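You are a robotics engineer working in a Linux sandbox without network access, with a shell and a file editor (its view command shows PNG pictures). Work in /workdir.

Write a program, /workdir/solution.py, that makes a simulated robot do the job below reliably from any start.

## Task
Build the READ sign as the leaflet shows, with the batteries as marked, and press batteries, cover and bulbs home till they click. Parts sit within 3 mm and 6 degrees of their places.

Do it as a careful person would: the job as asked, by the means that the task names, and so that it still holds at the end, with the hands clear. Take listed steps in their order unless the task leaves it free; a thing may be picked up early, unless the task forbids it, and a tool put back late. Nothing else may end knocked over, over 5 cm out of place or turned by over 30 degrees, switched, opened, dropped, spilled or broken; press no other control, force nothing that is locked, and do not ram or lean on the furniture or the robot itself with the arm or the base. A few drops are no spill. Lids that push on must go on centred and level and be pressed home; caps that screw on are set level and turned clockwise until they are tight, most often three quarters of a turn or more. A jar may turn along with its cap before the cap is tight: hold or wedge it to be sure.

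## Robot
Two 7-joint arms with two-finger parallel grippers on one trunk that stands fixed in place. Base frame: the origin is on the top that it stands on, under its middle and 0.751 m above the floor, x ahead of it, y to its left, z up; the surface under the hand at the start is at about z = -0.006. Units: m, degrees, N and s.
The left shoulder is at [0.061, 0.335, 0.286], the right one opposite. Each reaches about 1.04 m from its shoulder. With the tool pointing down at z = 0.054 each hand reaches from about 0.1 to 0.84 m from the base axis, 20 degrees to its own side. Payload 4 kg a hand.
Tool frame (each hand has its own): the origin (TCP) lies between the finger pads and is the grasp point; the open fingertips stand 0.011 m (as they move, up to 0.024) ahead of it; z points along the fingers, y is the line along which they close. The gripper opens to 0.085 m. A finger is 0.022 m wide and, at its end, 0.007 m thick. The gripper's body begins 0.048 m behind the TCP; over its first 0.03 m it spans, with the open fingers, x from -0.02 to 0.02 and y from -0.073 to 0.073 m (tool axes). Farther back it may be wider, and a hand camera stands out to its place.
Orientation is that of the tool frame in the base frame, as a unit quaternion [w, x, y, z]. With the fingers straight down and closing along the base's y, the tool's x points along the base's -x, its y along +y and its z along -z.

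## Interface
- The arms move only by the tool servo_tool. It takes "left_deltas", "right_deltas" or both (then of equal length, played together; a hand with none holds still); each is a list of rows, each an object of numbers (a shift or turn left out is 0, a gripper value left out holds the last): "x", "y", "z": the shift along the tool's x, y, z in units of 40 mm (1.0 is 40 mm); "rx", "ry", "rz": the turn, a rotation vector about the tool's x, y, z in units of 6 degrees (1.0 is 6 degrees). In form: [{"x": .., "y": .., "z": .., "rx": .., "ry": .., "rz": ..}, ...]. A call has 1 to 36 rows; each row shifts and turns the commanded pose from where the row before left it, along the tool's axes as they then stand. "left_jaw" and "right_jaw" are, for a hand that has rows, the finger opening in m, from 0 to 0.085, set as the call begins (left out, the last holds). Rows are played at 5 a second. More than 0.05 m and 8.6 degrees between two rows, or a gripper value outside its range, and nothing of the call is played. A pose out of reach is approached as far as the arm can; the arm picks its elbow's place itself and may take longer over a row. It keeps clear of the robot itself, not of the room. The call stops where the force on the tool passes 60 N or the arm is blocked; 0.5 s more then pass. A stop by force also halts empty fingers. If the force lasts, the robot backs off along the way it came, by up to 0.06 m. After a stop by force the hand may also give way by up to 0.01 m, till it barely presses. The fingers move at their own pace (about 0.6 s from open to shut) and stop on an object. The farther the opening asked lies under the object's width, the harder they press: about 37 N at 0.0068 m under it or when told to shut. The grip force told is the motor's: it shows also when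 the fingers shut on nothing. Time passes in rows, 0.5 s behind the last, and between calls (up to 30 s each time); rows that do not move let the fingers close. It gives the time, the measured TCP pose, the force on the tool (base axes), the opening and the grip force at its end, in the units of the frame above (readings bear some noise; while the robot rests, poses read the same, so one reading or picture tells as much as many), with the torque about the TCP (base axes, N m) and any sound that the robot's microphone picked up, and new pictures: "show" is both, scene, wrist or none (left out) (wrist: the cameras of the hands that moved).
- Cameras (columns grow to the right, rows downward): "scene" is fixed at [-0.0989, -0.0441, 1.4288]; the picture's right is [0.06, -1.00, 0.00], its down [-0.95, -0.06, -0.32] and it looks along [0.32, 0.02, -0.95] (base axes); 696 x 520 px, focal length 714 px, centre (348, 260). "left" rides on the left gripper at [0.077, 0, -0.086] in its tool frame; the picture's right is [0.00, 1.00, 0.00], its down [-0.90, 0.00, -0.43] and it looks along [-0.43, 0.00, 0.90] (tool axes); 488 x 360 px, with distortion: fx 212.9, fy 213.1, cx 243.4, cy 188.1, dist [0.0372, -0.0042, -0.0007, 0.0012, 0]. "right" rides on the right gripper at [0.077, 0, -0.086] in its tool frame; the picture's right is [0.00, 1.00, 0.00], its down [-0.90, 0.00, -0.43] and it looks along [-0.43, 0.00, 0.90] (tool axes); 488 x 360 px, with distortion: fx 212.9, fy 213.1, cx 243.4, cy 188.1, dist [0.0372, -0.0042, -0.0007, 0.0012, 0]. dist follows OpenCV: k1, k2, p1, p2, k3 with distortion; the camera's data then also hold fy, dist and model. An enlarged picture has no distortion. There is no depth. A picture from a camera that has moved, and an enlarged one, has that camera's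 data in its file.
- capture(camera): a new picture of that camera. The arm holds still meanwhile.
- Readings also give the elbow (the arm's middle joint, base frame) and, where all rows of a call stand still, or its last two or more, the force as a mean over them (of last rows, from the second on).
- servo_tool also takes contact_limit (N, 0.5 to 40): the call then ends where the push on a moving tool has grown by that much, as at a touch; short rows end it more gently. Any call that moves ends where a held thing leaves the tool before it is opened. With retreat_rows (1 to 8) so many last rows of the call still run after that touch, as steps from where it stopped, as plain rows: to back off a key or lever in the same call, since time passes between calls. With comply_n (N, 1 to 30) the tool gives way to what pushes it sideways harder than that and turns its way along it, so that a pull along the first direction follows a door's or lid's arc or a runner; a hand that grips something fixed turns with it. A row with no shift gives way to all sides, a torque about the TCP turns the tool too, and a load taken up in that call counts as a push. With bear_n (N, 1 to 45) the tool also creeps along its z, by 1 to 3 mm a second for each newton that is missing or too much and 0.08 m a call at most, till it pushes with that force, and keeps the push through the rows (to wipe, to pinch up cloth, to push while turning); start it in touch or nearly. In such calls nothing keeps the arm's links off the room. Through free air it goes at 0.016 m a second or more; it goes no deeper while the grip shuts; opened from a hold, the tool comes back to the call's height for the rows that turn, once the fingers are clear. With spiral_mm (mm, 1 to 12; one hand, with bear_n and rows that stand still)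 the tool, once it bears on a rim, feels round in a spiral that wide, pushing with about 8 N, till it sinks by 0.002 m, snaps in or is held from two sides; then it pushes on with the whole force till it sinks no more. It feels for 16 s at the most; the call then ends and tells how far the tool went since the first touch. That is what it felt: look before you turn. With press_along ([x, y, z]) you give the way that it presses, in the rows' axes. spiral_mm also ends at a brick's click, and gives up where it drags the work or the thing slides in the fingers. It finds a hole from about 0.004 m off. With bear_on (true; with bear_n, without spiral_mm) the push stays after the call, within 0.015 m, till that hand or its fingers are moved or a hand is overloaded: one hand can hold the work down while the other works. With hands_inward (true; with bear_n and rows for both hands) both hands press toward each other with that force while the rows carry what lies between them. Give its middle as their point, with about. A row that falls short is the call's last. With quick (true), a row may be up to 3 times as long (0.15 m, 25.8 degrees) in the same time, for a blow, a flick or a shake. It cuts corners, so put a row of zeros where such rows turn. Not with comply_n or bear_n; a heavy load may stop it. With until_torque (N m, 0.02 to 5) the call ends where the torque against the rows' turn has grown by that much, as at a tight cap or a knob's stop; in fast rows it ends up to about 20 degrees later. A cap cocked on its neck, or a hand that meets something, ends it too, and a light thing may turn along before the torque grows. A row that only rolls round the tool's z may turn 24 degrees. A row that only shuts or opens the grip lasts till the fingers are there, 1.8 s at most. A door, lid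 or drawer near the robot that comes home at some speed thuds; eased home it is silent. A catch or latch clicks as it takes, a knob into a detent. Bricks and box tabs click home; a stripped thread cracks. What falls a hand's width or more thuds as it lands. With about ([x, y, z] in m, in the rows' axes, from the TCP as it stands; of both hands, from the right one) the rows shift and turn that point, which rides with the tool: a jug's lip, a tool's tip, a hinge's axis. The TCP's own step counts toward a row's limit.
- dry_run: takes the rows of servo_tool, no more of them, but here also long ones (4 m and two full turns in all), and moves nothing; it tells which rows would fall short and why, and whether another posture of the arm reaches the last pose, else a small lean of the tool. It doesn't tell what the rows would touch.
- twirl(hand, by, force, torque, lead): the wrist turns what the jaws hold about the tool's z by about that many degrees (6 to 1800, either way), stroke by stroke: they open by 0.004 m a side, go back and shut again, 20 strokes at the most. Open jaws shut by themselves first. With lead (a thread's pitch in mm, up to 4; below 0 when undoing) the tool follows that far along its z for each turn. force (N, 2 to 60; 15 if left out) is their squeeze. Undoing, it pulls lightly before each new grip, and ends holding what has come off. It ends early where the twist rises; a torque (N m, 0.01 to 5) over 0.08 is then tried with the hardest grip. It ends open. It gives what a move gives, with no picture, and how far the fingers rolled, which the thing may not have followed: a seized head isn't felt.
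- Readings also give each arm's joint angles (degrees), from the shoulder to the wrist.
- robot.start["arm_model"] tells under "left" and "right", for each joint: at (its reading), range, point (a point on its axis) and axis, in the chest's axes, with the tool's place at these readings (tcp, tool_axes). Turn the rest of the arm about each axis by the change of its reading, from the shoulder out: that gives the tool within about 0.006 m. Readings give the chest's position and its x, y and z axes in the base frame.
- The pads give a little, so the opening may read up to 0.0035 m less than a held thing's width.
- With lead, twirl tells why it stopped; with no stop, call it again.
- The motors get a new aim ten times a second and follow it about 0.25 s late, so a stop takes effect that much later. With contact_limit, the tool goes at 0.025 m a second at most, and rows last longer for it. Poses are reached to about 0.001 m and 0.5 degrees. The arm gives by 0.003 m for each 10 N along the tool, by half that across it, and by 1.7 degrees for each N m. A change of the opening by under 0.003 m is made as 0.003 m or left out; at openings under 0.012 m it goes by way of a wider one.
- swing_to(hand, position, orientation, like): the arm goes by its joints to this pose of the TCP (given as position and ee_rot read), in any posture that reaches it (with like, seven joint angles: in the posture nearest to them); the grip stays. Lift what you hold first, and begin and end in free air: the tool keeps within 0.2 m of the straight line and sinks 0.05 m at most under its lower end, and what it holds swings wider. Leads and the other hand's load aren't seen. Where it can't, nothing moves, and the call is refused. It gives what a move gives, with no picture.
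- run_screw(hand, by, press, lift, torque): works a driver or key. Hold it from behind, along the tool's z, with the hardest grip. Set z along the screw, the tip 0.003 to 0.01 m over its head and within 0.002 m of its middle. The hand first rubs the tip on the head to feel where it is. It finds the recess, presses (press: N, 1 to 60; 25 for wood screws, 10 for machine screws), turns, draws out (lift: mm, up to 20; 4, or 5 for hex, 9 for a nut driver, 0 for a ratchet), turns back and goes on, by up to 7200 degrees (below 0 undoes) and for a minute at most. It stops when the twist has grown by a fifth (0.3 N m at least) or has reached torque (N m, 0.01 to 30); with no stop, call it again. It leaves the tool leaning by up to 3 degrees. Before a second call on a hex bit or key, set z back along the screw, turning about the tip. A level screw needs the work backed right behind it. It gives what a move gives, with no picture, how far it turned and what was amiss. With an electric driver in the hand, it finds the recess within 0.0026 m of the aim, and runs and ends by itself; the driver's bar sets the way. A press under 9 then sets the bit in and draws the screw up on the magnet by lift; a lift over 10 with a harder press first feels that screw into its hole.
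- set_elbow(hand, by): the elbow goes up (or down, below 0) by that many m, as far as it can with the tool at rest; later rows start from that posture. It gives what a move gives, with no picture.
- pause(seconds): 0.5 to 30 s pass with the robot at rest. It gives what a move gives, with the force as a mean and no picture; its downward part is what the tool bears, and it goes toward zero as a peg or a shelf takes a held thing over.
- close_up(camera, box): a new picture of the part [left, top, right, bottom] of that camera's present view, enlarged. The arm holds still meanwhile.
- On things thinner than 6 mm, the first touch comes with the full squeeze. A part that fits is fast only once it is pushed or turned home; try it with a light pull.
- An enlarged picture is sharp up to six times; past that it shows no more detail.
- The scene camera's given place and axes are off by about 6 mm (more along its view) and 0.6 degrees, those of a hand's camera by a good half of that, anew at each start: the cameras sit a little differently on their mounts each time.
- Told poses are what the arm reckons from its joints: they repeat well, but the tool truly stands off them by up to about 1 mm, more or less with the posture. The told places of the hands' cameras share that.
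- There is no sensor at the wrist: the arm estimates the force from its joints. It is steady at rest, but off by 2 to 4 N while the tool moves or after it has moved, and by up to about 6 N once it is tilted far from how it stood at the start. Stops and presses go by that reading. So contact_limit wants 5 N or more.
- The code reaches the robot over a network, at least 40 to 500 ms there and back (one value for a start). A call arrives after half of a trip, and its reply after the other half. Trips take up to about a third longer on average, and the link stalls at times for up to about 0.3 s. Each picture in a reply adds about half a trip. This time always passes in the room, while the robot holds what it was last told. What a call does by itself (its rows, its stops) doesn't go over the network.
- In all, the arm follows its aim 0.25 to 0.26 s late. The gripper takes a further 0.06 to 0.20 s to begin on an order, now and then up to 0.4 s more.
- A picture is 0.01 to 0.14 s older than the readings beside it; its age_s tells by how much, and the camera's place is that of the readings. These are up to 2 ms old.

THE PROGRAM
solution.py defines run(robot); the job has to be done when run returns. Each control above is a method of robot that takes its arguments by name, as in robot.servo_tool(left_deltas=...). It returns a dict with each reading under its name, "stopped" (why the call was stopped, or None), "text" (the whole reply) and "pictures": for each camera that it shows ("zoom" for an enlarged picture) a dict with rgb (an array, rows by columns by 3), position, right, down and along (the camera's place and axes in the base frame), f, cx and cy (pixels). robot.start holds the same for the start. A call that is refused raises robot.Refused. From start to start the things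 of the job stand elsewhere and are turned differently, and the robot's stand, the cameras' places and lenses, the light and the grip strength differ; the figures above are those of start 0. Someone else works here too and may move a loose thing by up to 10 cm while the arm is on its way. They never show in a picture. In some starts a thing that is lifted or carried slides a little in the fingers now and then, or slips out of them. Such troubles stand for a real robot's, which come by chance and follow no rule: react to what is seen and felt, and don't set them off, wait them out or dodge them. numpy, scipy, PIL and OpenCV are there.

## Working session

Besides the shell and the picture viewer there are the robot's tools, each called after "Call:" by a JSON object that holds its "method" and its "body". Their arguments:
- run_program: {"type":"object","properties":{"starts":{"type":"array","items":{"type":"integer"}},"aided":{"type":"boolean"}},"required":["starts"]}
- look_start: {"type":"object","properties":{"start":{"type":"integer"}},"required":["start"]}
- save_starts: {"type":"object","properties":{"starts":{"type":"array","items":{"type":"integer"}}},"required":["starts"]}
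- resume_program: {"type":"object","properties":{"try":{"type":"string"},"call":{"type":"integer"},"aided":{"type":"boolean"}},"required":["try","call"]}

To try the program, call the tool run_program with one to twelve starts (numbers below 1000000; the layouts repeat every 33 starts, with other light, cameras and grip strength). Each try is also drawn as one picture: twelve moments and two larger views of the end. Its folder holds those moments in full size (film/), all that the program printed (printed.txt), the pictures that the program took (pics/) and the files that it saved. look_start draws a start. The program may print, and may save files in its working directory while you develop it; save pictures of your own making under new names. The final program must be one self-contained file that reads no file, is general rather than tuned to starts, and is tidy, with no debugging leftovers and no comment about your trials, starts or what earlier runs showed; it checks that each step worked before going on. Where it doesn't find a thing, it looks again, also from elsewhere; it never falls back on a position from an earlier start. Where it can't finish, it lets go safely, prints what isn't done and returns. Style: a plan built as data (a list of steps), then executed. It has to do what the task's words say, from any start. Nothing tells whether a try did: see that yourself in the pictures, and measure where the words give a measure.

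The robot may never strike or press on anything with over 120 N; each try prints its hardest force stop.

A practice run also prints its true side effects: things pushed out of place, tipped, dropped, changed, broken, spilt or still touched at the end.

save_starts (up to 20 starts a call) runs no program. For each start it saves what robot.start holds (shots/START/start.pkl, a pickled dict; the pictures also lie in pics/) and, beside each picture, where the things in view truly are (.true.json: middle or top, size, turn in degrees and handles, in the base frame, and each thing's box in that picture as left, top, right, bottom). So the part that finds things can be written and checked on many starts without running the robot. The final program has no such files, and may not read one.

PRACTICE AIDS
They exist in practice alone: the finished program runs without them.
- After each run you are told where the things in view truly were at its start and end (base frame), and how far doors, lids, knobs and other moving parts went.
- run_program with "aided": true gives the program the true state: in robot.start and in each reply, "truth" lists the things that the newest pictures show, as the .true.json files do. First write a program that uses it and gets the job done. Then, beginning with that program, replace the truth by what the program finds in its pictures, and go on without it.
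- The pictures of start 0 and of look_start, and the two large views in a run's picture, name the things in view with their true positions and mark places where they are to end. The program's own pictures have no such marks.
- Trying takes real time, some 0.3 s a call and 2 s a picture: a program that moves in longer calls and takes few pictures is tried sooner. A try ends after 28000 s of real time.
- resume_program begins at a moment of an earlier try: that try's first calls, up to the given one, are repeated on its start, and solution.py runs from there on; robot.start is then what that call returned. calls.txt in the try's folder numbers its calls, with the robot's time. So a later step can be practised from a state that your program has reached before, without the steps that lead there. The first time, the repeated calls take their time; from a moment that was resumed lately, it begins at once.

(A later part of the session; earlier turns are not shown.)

Call:
{"method": "run_program", "body": {"starts": [28,3,7,8,12,25], "aided": true}}

```text
start 28: the program ran to its end; ended at 1624 s after 838 calls; force stops 0; side effects: none; picture: runs/016_start28/film.png
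truly, at the start (base frame, m): teal letter middle [0.356, -0.405, 0.048], turned -92.0 degrees; yellow letter middle [0.353, -0.505, 0.048], turned -92.0 degrees; purple letter middle [0.251, -0.401, 0.048], turned -92.0 degrees; pink letter middle [0.248, -0.501, 0.048], turned -92.0 degrees; rechargeable battery middle [0.423, 0.037, 0.008], turned 32.0 degrees; rechargeable battery middle [0.387, -0.107, 0.007], turned 87.0 degrees; battery cover middle [0.432, -0.275, 0.011], turned 158.0 degrees; pink bulb middle [0.448, 0.087, 0.01], turned 134.0 degrees; pink bulb middle [0.372, 0.2, 0.01], turned -173.0 degrees; yellow bulb middle [0.392, 0.257, 0.01], turned -63.0 degrees; yellow bulb middle [0.327, 0.073, 0.023], turned -92.0 degrees; teal bulb middle [0.411, 0.094, 0.01], turned 47.0 degrees; teal bulb middle [0.44, 0.161, 0.01], turned 166.0 degrees; purple bulb middle [0.177, 0.244, 0.003], turned 175.0 degrees; purple bulb middle [0.141, 0.155, 0.003], turned 60.0 degrees; wing nut middle [0.546, -0.206, 0.135], turned -92.0 degrees
truly, at the end (base frame, m): teal letter middle [0.278, -0.197, 0.064], turned -92.0 degrees; yellow letter middle [0.281, -0.116, 0.064], turned -92.0 degrees; purple letter middle [0.276, -0.276, 0.064], turned -92.0 degrees; pink letter middle [0.284, -0.037, 0.064], turned -92.0 degrees; rechargeable battery middle [0.328, -0.19, 0.036], turned -92.0 degrees; rechargeable battery middle [0.331, -0.126, 0.035], turned -92.0 degrees; battery cover middle [0.33, -0.158, 0.039], turned 88.0 degrees; pink bulb middle [0.233, -0.015, 0.036], turned -151.0 degrees; pink bulb middle [0.231, -0.055, 0.036], turned 178.0 degrees; yellow bulb middle [0.228, -0.135, 0.036], turned -167.0 degrees; yellow bulb middle [0.23, -0.095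, 0.036], turned -167.0 degrees; teal bulb middle [0.227, -0.175, 0.036], turned 117.0 degrees; teal bulb middle [0.225, -0.215, 0.036], turned 116.0 degrees; purple bulb middle [0.223, -0.295, 0.036], turned -34.0 degrees; purple bulb middle [0.224, -0.255, 0.036], turned 24.0 degrees; purple t-shirt middle [0.311, 0.406, 0.037], its own corners (two of the hem, then the upper outer ends) [[0.316, 0.312, -0.004], [0.293, 0.417, -0.005], [0.437, 0.321, 0.005], [0.249, 0.34, -0.006]], the middle of its top edge [0.347, 0.515, -0.003], 12% lying open
The sign is built.
real 1852 s, cpu 199 s, 0 setbacks

start 3: the program ran to its end; ended at 2357 s after 1044 calls; force stops 0; side effects: none; picture: runs/016_start3/film.png
truly, at the start (base frame, m): teal letter middle [0.354, -0.273, 0.046], turned -89.0 degrees; yellow letter middle [0.355, -0.373, 0.046], turned -89.0 degrees; purple letter middle [0.249, -0.274, 0.046], turned -89.0 degrees; pink letter middle [0.25, -0.374, 0.046], turned -89.0 degrees; rechargeable battery middle [0.425, 0.081, 0.006], turned -124.0 degrees; rechargeable battery middle [0.362, 0.087, 0.006], turned -84.0 degrees; battery cover middle [0.417, -0.229, 0.009], turned 109.0 degrees; pink bulb middle [0.422, 0.244, 0.009], turned -131.0 degrees; pink bulb middle [0.366, 0.325, 0.009], turned 17.0 degrees; yellow bulb middle [0.178, 0.312, 0.009], turned -100.0 degrees; yellow bulb middle [0.354, 0.218, 0.009], turned 148.0 degrees; teal bulb middle [0.179, 0.279, 0.009], turned 123.0 degrees; teal bulb middle [0.423, 0.206, 0.009], turned 117.0 degrees; purple bulb middle [0.285, 0.397, 0.008], turned 43.0 degrees; purple bulb middle [0.222, 0.388, 0.009], turned -175.0 degrees; leaflet middle [0.663, 0.007, 0.344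], turned -100.0 degrees
truly, at the end (base frame, m): teal letter middle [0.267, -0.069, 0.062], turned 91.0 degrees; yellow letter middle [0.266, 0.011, 0.062], turned -90.0 degrees; purple letter middle [0.267, -0.15, 0.062], turned -89.0 degrees; pink letter middle [0.265, 0.09, 0.062], turned -89.0 degrees; rechargeable battery middle [0.316, -0.06, 0.034], turned -89.0 degrees; rechargeable battery middle [0.315, 0.004, 0.034], turned -89.0 degrees; battery cover middle [0.316, -0.028, 0.037], turned -90.0 degrees; pink bulb middle [0.422, 0.245, 0.009], turned -131.0 degrees; pink bulb middle [0.366, 0.325, 0.009], turned 17.0 degrees; yellow bulb middle [0.178, 0.312, 0.009], turned -100.0 degrees; yellow bulb middle [0.354, 0.218, 0.009], turned 148.0 degrees; teal bulb middle [0.179, 0.28, 0.009], turned 124.0 degrees; teal bulb middle [0.423, 0.206, 0.009], turned 117.0 degrees; purple bulb middle [0.285, 0.398, 0.008], turned 43.0 degrees; purple bulb middle [0.222, 0.389, 0.009], turned -175.0 degrees; purple t-shirt middle [0.272, 0.535, 0.035], its own corners (two of the hem, then the upper outer ends) [[0.281, 0.441, -0.005], [0.252, 0.545, -0.007], [0.401, 0.456, 0.004], [0.213, 0.466, -0.007]], the middle of its top edge [0.302, 0.646, -0.004], 12% lying open
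Not done: letter A, pink bulb, pink bulb, yellow bulb, yellow bulb, teal bulb, teal bulb, purple bulb, purple bulb
real 2823 s, cpu 342 s, 0 setbacks

start 7: the program ran to its end; ended at 2381 s after 1033 calls; force stops 1, the hardest at 61 N; side effects: none; picture: runs/016_start7/film.png
truly, at the start (base frame, m): teal letter middle [0.319, -0.282, 0.047], turned -94.0 degrees; yellow letter middle [0.312, -0.381, 0.047], turned -94.0 degrees; purple letter middle [0.214, -0.275, 0.047], turned -94.0 degrees; pink letter middle [0.207, -0.375, 0.047], turned -94.0 degrees; rechargeable battery middle [0.454, 0.139, 0.007], turned -113.0 degrees; rechargeable battery middle [0.427, -0.022, 0.007], turned 86.0 degrees; battery cover middle [0.427, -0.128, 0.01], turned 25.0 degrees; pink bulb middle [0.246, 0.398, 0.009], turned 108.0 degrees; pink bulb middle [0.161, 0.352, 0.003], turned -167.0 degrees; yellow bulb middle [0.389, 0.263, 0.01], turned -105.0 degrees; yellow bulb middle [0.305, 0.196, 0.022], turned -94.0 degrees; teal bulb middle [0.139, 0.312, 0.003], turned 156.0 degrees; teal bulb middle [0.42, 0.341, 0.01], turned -8.0 degrees; purple bulb middle [0.295, 0.382, 0.01], turned 166.0 degrees; purple bulb middle [0.381, 0.229, 0.01], turned 50.0 degrees; blotter pad middle [0.607, -0.315, 0.139], turned -4.0 degrees
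truly, at the end (base frame, m): teal letter middle [0.247, -0.071, 0.063], turned -94.0 degrees; yellow letter middle [0.252, 0.008, 0.063], turned -94.0 degrees; pink letter middle [0.258, 0.087, 0.063], turned -94.0 degrees; rechargeable battery middle [0.298, -0.067, 0.035], turned -93.0 degrees; rechargeable battery middle [0.302, -0.003, 0.035], turned -94.0 degrees; battery cover middle [0.3, -0.035, 0.038], turned 87.0 degrees; pink bulb middle [0.204, 0.071, 0.035], turned -139.0 degrees; pink bulb middle [0.207, 0.111, 0.035], turned 160.0 degrees; yellow bulb middle [0.199, -0.008, 0.035], turned -154.0 degrees; yellow bulb middle [0.202, 0.032, 0.035], turned -6.0 degrees; teal bulb middle [0.197, -0.048, 0.035], turned -29.0 degrees; teal bulb middle [0.194, -0.088, 0.035], turned 116.0 degrees; purple bulb middle [0.296, 0.382, 0.01], turned 166.0 degrees; purple bulb middle [0.191, -0.128, 0.035], turned 179.0 degrees; purple t-shirt middle [0.299, 0.53, 0.036], its own corners (two of the hem, then the upper outer ends) [[0.301, 0.436, -0.004], [0.28, 0.542, -0.006], [0.422, 0.441, 0.005], [0.235, 0.466, -0.006]], the middle of its top edge [0.338, 0.638, -0.003], 12% lying open; blotter pad middle [0.601, -0.4, 0.139], turned -4.0 degrees
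Not done: purple bulb
real 2687 s, cpu 334 s, 14 setbacks | #915 purple bulb: no grip suits it | #924 purple bulb: no grip suits it | #933 purple bulb: no grip suits it | #942 purple bulb: no grip suits it | #951 purple bulb: no grip suits it

start 8: the program ran to its end; ended at 1162 s after 575 calls; force stops 0; side effects: none; picture: runs/016_start8/film.png
truly, at the start (base frame, m): teal letter middle [0.352, -0.237, 0.05], turned -90.0 degrees; yellow letter middle [0.351, -0.337, 0.05], turned -90.0 degrees; purple letter middle [0.247, -0.237, 0.05], turned -90.0 degrees; pink letter middle [0.246, -0.337, 0.05], turned -90.0 degrees; rechargeable battery middle [0.486, 0.212, 0.002], turned -82.0 degrees; rechargeable battery middle [0.445, -0.116, 0.01], turned 83.0 degrees; battery cover middle [0.408, -0.078, 0.013], turned -90.0 degrees; pink bulb middle [0.377, 0.233, 0.013], turned 146.0 degrees; yellow bulb middle [0.168, 0.333, 0.01], turned 154.0 degrees; yellow bulb middle [0.422, 0.352, 0.013], turned -57.0 degrees; teal bulb middle [0.159, 0.358, 0.005], turned -147.0 degrees; teal bulb middle [0.409, 0.296, 0.013], turned -69.0 degrees; purple bulb middle [0.363, 0.423, 0.013], turned -159.0 degrees; purple bulb middle [0.255, 0.427, 0.013], turned -165.0 degrees; wing nut middle [0.537, 0.046, 0.137], turned -90.0 degrees; wing nut middle [0.536, -0.034, 0.137], turned -90.0 degrees
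truly, at the end (base frame, m): teal letter middle [0.352, -0.237, 0.05], turned -90.0 degrees; yellow letter middle [0.351, -0.337, 0.05], turned -90.0 degrees; purple letter middle [0.247, -0.237, 0.05], turned -90.0 degrees; pink letter middle [0.246, -0.337, 0.05], turned -90.0 degrees; rechargeable battery middle [0.486, 0.212, 0.002], turned -82.0 degrees; rechargeable battery middle [0.318, -0.024, 0.038], turned -90.0 degrees; battery cover middle [0.408, -0.078, 0.013], turned -90.0 degrees; pink bulb middle [0.393, 0.23, 0.013], turned -140.0 degrees; yellow bulb middle [0.168, 0.332, 0.01], turned 154.0 degrees; yellow bulb middle [0.422, 0.352, 0.013], turned -57.0 degrees; teal bulb middle [0.159, 0.358, 0.005], turned -147.0 degrees; teal bulb middle [0.409, 0.296, 0.013], turned -69.0 degrees; purple bulb middle [0.363, 0.423, 0.013], turned -159.0 degrees; purple bulb middle [0.256, 0.427, 0.013], turned -165.0 degrees; purple t-shirt middle [0.285, 0.572, 0.039], its own corners (two of the hem, then the upper outer ends) [[0.292, 0.478, -0.001], [0.266, 0.583, -0.003], [0.413, 0.49, 0.007], [0.225, 0.504, -0.004]], the middle of its top edge [0.317, 0.682, 0.0], 12% lying open
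Not done: battery, cover, letter R, letter E, letter A, letter D, pink bulb, pink bulb, yellow bulb, yellow bulb, teal bulb, teal bulb, purple bulb, purple bulb
real 1272 s, cpu 176 s, 0 setbacks

start 12: the program ran to its end; ended at 516 s after 201 calls; force stops 0; side effects: none; picture: runs/016_start12/film.png
truly, at the start (base frame, m): teal letter middle [0.332, -0.256, 0.051], turned -95.0 degrees; yellow letter middle [0.324, -0.355, 0.051], turned -95.0 degrees; purple letter middle [0.227, -0.247, 0.051], turned -95.0 degrees; pink letter middle [0.219, -0.347, 0.051], turned -95.0 degrees; rechargeable battery middle [0.399, -0.102, 0.011], turned 132.0 degrees; rechargeable battery middle [0.44, -0.171, 0.011], turned -136.0 degrees; battery cover middle [0.478, -0.005, 0.013], turned 72.0 degrees; pink bulb middle [0.396, 0.38, 0.014], turned -33.0 degrees; pink bulb middle [0.415, 0.231, 0.014], turned 75.0 degrees; yellow bulb middle [0.437, 0.346, 0.014], turned 21.0 degrees; yellow bulb middle [0.227, 0.402, 0.014], turned -81.0 degrees; teal bulb middle [0.396, 0.29, 0.014], turned -72.0 degrees; teal bulb middle [0.195, 0.217, 0.013], turned -120.0 degrees; purple bulb middle [0.183, 0.258, 0.006], turned -126.0 degrees; purple bulb middle [0.463, 0.259, 0.014], turned 78.0 degrees; wing nut middle [0.531, -0.066, 0.138], turned -95.0 degrees
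truly, at the end (base frame, m): teal letter middle [0.332, -0.256, 0.051], turned -95.0 degrees; yellow letter middle [0.324, -0.355, 0.051], turned -95.0 degrees; pink letter middle [0.219, -0.347, 0.051], turned -95.0 degrees; rechargeable battery middle [0.32, 0.024, 0.039], turned -95.0 degrees; rechargeable battery middle [0.315, -0.04, 0.039], turned -95.0 degrees; battery cover middle [0.478, -0.005, 0.013], turned 72.0 degrees; pink bulb middle [0.396, 0.38, 0.014], turned -33.0 degrees; pink bulb middle [0.415, 0.231, 0.014], turned 75.0 degrees; yellow bulb middle [0.437, 0.346, 0.014], turned 21.0 degrees; yellow bulb middle [0.227, 0.402, 0.014], turned -81.0 degrees; teal bulb middle [0.396, 0.29, 0.014], turned -72.0 degrees; teal bulb middle [0.195, 0.217, 0.013], turned -120.0 degrees; purple bulb middle [0.463, 0.259, 0.014], turned 78.0 degrees; sign base middle [0.267, -0.004, 0.024], turned -95.0 degrees; letter sign board middle [0.322, -0.009, 0.006], turned -95.0 degrees; wing nut middle [0.531, -0.066, 0.138], turned -95.0 degrees
~~^^
  File "solution.py", line 2096, in g
    try: r = f(self, *a, **k)
             ~^^^^^^^^^^^^^^^
  File "solution.py", line 2026, in finish
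    self.rig.park(hand, self.bench.solids())
    ~~~~~~~~~~~~~^^^^^^^^^^^^^^^^^^^^^^^^^^^
  File "solution.py", line 1155, in park
    self.go(hand, PARKED[hand], solids)
    ~~~~~~~^^^^^^^^^^^^^^^^^^^^^^^^^^^^
  File "solution.py", line 1138, in go
    raise Setback(f"no clear way for the {hand} arm")
<run_path>.Setback: no clear way for the left arm

real 800 s, cpu 173 s, 14 setbacks | #201 cover: no clear way for the left arm | #201 cover: no clear way for the left arm | #201 cover: no clear way for the left arm | #201 cover: no clear way for the left arm | #201 cover: no clear way for the left arm

start 25: the program ran to its end; ended at 1474 s after 656 calls; force stops 0; side effects: none; picture: runs/016_start25/film.png
truly, at the start (base frame, m): teal letter middle [0.337, -0.282, 0.048], turned -93.0 degrees; yellow letter middle [0.332, -0.382, 0.048], turned -93.0 degrees; purple letter middle [0.232, -0.277, 0.048], turned -93.0 degrees; pink letter middle [0.227, -0.377, 0.048], turned -93.0 degrees; rechargeable battery middle [0.38, -0.015, 0.008], turned -44.0 degrees; rechargeable battery middle [0.45, -0.18, 0.008], turned -146.0 degrees; battery cover middle [0.47, 0.004, 0.011], turned 93.0 degrees; pink bulb middle [0.428, 0.198, 0.011], turned -33.0 degrees; pink bulb middle [0.155, 0.295, 0.003], turned -150.0 degrees; yellow bulb middle [0.297, 0.42, 0.004], turned -12.0 degrees; yellow bulb middle [0.108, 0.194, 0.003], turned 0.0 degrees; teal bulb middle [0.132, 0.377, 0.003], turned -48.0 degrees; teal bulb middle [0.383, 0.351, 0.011], turned -25.0 degrees; purple bulb middle [0.365, 0.282, 0.011], turned -137.0 degrees; purple bulb middle [0.192, 0.246, 0.011], turned 150.0 degrees; wing nut middle [0.53, -0.086, 0.135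], turned -93.0 degrees
truly, at the end (base frame, m): teal letter middle [0.231, -0.077, 0.076], turned 20.0 degrees; yellow letter middle [0.266, 0.008, 0.064], turned -92.0 degrees; purple letter middle [0.259, -0.151, 0.064], turned -93.0 degrees; pink letter middle [0.269, 0.088, 0.064], turned -93.0 degrees; rechargeable battery middle [0.315, -0.002, 0.036], turned -93.0 degrees; battery cover middle [0.314, -0.034, 0.039], turned 87.0 degrees; pink bulb middle [0.428, 0.198, 0.011], turned -33.0 degrees; pink bulb middle [0.155, 0.295, 0.003], turned -150.0 degrees; yellow bulb middle [0.297, 0.42, 0.004], turned -12.0 degrees; yellow bulb middle [0.108, 0.194, 0.003], turned 0.0 degrees; teal bulb middle [0.132, 0.377, 0.003], turned -48.0 degrees; teal bulb middle [0.383, 0.351, 0.011], turned -25.0 degrees; purple bulb middle [0.365, 0.282, 0.011], turned -137.0 degrees; purple bulb middle [0.192, 0.246, 0.011], turned 149.0 degrees; sign base middle [0.264, -0.032, 0.021], turned -93.0 degrees; letter sign board middle [0.319, -0.036, 0.003], turned -93.0 degrees
~~^^
  File "solution.py", line 2096, in g
    try: r = f(self, *a, **k)
             ~^^^^^^^^^^^^^^^
  File "solution.py", line 2026, in finish
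    self.rig.park(hand, self.bench.solids())
    ~~~~~~~~~~~~~^^^^^^^^^^^^^^^^^^^^^^^^^^^
  File "solution.py", line 1155, in park
    self.go(hand, PARKED[hand], solids)
    ~~~~~~~^^^^^^^^^^^^^^^^^^^^^^^^^^^^
  File "solution.py", line 1138, in go
    raise Setback(f"no clear way for the {hand} arm")
<run_path>.Setback: no clear way for the left arm

real 1977 s, cpu 355 s, 24 setbacks | #611 letter A: the right arm stopped on its way: stopped (right hand | #612 letter D: the letter A slipped out of the fingers | #656 letter D: no clear way for the left arm | #656 letter D: no clear way for the left arm | #656 letter A: no clear way for the left arm
```

View /workdir/runs/016_start28/film.png

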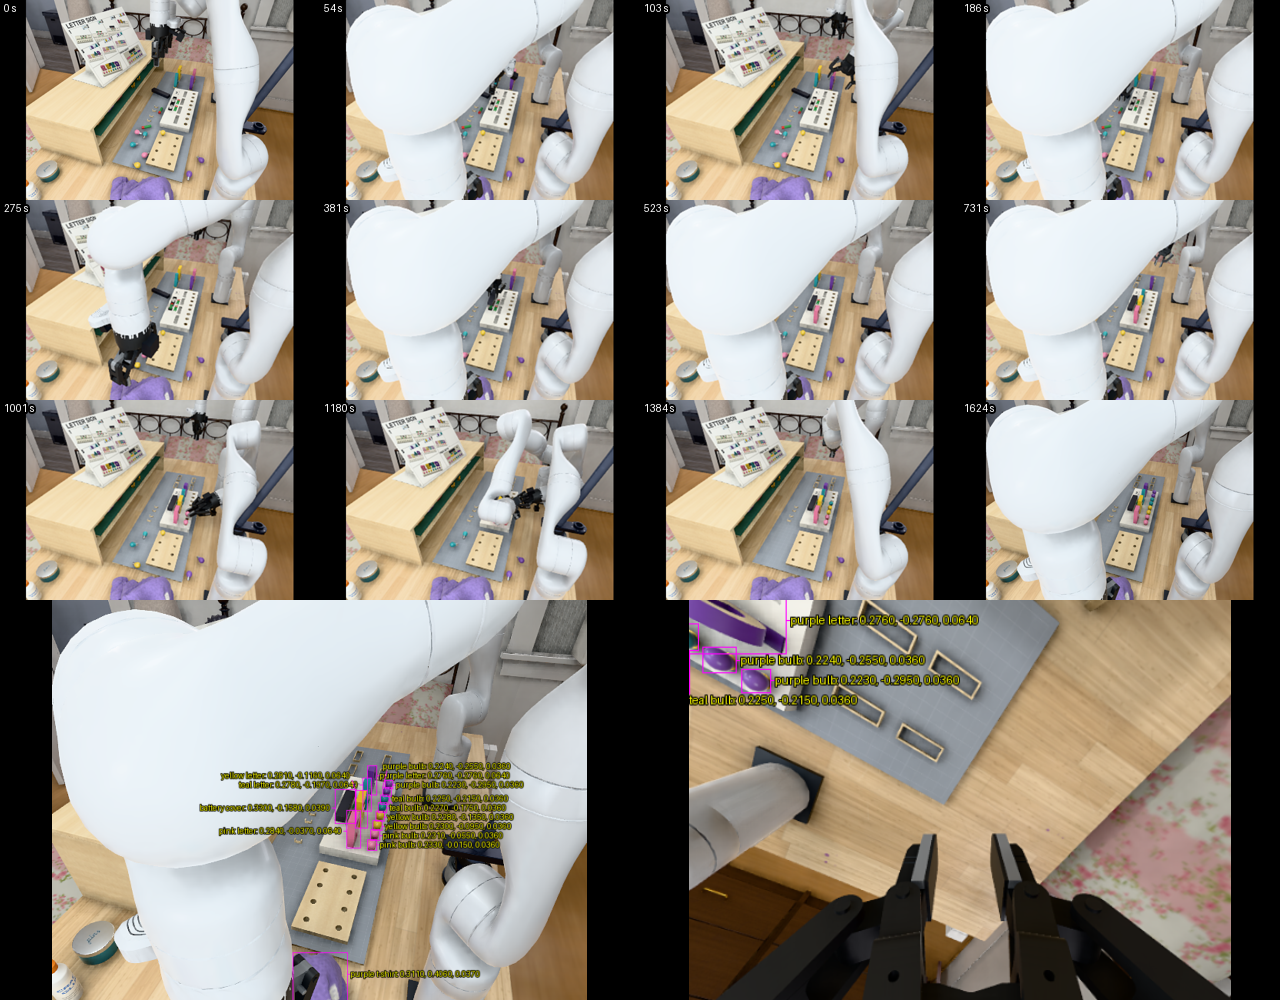

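```bash
cd /workdir; dev/lg 3 | grep -v "^ #" | grep -n "" | sed -n '/fill seat5/,$p' | head -90 | cut -c1-220
```

```text
137:fill seat5
138: inspect <letter A [ 355.3 -272.7 46.7] z[ 91 -177]>
139: track_sign S65 . -> True 0s sign [-0.4 -0.1 0. ] 0.11
140: measure S66 <letter A [ 353.4 -272.8 46.3] z[ 89 -179]> . -> True 2s
141: review S67 . -> None 0s
142: move S68 <letter A [ 353.4 -272.8 46.3] z[ 89 -179]> . . -> <right lean 0/0 w18+12 tip[-1. 19. -0.] c0.7> 0s
143: pick <letter A [ 353.4 -272.8 46.3] z[ 89 -179]> <right lean 0/0 w18+12 tip[-1. 19. -0.] c0.7>
144: confirm right <letter A [ 353.4 -272.8 46.3] z[ 89 -179]>
145: review S69 . -> None 0s
146: insert <letter A None> <right lean 0/0 w18+12 tip[-1. 19. -0.] c0.7> seat5
147: line_up <letter A None> <right lean 0/0 w18+12 tip[-1. 19. -0.] c0.7> seat5
148: goal_for S70 <letter A None> <right lean 0/0 w18+12 tip[-1. 19. -0.] c0.7> . . 0.0028 -> . 0s
149: fit_held S71 letter A <fit [ 56 101 102]/[ 83 102 103]> in tool [ 0.2 0.1 -0.5] [-0. -0.2 0.1] sign [ 0.5 -0.3] -0.14 1s
150: goal_for S72 <letter A None> <right lean 0/0 w18+12 tip[-1.3 18.6 -0.1] c0.7> . . 0.0028 -> . 0s
151: lower <right lean 0/0 w18+12 tip[-1.3 18.6 -0.1] c0.7>
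152: lower -> 0.0003 0s
153: let_go <letter A None> <right lean 0/0 w18+12 tip[-1.3 18.6 -0.1] c0.7>
154:fill seat5
155: inspect <letter A [266. -69.3 62.6] z[ 89 -178]>
156: track_sign S73 . -> True 0s sign [0. 0. 0.] -0.01
157: measure S74 <letter A [266.4 -69.3 62.1] z[90 0]> . -> True 2s
158: review S75 . -> None 0s
159: move S76 <letter A [266.4 -69.3 62.1] z[90 0]> . . -> <right lean 0/0 w18+12 tip[-1. 19. 0.] c0.8> 0s
160: pick <letter A [266.4 -69.3 62.1] z[90 0]> <right lean 0/0 w18+12 tip[-1. 19. 0.] c0.8>
161: confirm right <letter A [266.4 -69.3 62.1] z[90 0]>
162: review S77 . -> None 0s
163: insert <letter A None> <right lean 0/0 w18+12 tip[-1. 19. 0.] c0.8> seat5
164: line_up <letter A None> <right lean 0/0 w18+12 tip[-1. 19. 0.] c0.8> seat5
165: goal_for S78 <letter A None> <right lean 0/0 w18+12 tip[-1. 19. 0.] c0.8> . . 0.0028 -> . 0s
166: fit_held S79 letter A <fit [ 54 103 85]/[ 81 103 105]> in tool [-0.3 0.2 0.6] [ 0. -0.1 -0. ] sign [0.1 0.1] 0.02 1s
167: goal_for S80 <letter A None> <right lean 0/0 w18+12 tip[-0.7 19.4 -0. ] c0.8> . . 0.0028 -> . 0s
168: lower <right lean 0/0 w18+12 tip[-0.7 19.4 -0. ] c0.8>
169: lower -> 0.0003 0s
170: let_go <letter A None> <right lean 0/0 w18+12 tip[-0.7 19.4 -0. ] c0.8>
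171:fill seat5
172: inspect <letter A [265.9 -69.2 62.5] z[ 89 -179]>
173: track_sign S81 . -> True 0s sign [-0.1 0.1 0. ] -0.03
174: measure S82 <letter A [265.4 -68.8 62.1] z[90 0]> . -> True 2s
175: review S83 . -> None 0s
176: move S84 <letter A [265.4 -68.8 62.1] z[90 0]> . . -> <right lean 0/0 w18+12 tip[-1. 19. 0.] c0.8> 0s
177: pick <letter A [265.4 -68.8 62.1] z[90 0]> <right lean 0/0 w18+12 tip[-1. 19. 0.] c0.8>
178: confirm right <letter A [265.4 -68.8 62.1] z[90 0]>
179: review S85 . -> None 0s
180: insert <letter A None> <right lean 0/0 w18+12 tip[-1. 19. 0.] c0.8> seat5
181: line_up <letter A None> <right lean 0/0 w18+12 tip[-1. 19. 0.] c0.8> seat5
182: goal_for S86 <letter A None> <right lean 0/0 w18+12 tip[-1. 19. 0.] c0.8> . . 0.0028 -> . 0s
183: fit_held S87 letter A <fit [ 76 88 102]/[ 85 100 102]> in tool [ 0.4 0.1 -0.6] [-0.1 -0. -0. ] sign [0. 0.2] 0.01 1s
184: goal_for S88 <letter A None> <right lean 0/0 w18+12 tip[-0.5 18.9 0.2] c0.8> . . 0.0028 -> . 0s
185: lower <right lean 0/0 w18+12 tip[-0.5 18.9 0.2] c0.8>
186: lower -> -0.0003 0s
187: let_go <letter A None> <right lean 0/0 w18+12 tip[-0.5 18.9 0.2] c0.8>
188:fill seat5
189: inspect <letter A [266.9 -69.2 61.8] z[ 89 -179]>
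190: track_sign S89 . -> True 0s sign [ 0.1 -0.1 0. ] -0.01
191: measure S90 <letter A [266.3 -68.9 62.2] z[90 0]> . -> True 2s
192: review S91 . -> None 0s
193: move S92 <letter A [266.3 -68.9 62.2] z[90 0]> . . -> <right lean 19/20 w18+12 tip[-4.2 26.1 -0. ] c4.4> 0s
194: pick <letter A [266.3 -68.9 62.2] z[90 0]> <right lean 19/20 w18+12 tip[-4.2 26.1 -0. ] c4.4>
195: confirm right <letter A [266.3 -68.9 62.2] z[90 0]>
196: review S93 . -> None 0s
197: insert <letter A None> <right lean 19/20 w18+12 tip[-4.2 26.1 -0. ] c4.4> seat5
198: line_up <letter A None> <right lean 19/20 w18+12 tip[-4.2 26.1 -0. ] c4.4> seat5
199: goal_for S94 <letter A None> <right lean 19/20 w18+12 tip[-4.2 26.1 -0. ] c4.4> . . 0.0028 -> . 0s
200: fit_held S95 letter A <fit [ 72 103 89]/[ 84 103 111]> in tool [-0.9 -0.1 -0. ] [ 0. -0. -0.2] sign [ 0. -0.1] 0.06 1s
201: goal_for S96 <letter A None> <right lean 19/20 w18+12 tip[-3.6 26. -0.1] c4.4> . . 0.0028 -> . 0s
202: lower <right lean 19/20 w18+12 tip[-3.6 26. -0.1] c4.4>
203: lower -> 0.0002 0s
204: let_go <letter A None> <right lean 19/20 w18+12 tip[-3.6 26. -0.1] c4.4>
205:fill seat6
206: inspect <letter D [ 249.2 -273.5 45.1] z[ 91 179]>
207: track_sign S97 . -> True 0s sign [ 0. -0. 0.] -0.07
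208: measure S98 <letter D [ 248.4 -273.6 46.2] z[ 90 -179]> . -> True 1s
209: review S99 . -> None 0s
210: move S100 <letter D [ 248.4 -273.6 46.2] z[ 90 -179]> . . -> <right lean 20/19 w18+12 tip[-4.5 23.5 -0. ] c1.9> 0s
211: pick <letter D [ 248.4 -273.6 46.2] z[ 90 -179]> <right lean 20/19 w18+12 tip[-4.5 23.5 -0. ] c1.9>
212: confirm right <letter D [ 248.4 -273.6 46.2] z[ 90 -179]>
213: review S101 . -> None 0s
214: insert <letter D None> <right lean 20/19 w18+12 tip[-4.5 23.5 -0. ] c1.9> seat6
215: line_up <letter D None> <right lean 20/19 w18+12 tip[-4.5 23.5 -0. ] c1.9> seat6
216: goal_for S102 <letter D None> <right lean 20/19 w18+12 tip[-4.5 23.5 -0. ] c1.9> . . 0.0028 -> . 0s
217: fit_held S103 letter D <fit [ 37 114 103]/[ 50 135 103]> in tool [0. 0. 0.2] [-0.1 -0.2 0. ] sign [-0.1 0.3] 0.03 1s
218: goal_for S104 <letter D None> <right lean 20/19 w18+12 tip[-4.7 23.9 -0. ] c1.9> . . 0.0028 -> . 0s
219: lower <right lean 20/19 w18+12 tip[-4.7 23.9 -0. ] c1.9>
220: lower -> -0.0000 0s
221: let_go <letter D None> <right lean 20/19 w18+12 tip[-4.7 23.9 -0. ] c1.9>
222:fill seat6
223: inspect <letter D [ 267.1 -148.6 62.2] z[ 89 -179]>
224: track_sign S105 . -> True 0s sign [-0.2 0. 0. ] -0.00
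225: measure S106 <letter A [265.9 -69. 62.2] z[90 0]> . -> True 2s
226: measure S107 <letter D [ 266.7 -148.2 61.4] z[ 89 -179]> . -> True 3s
```

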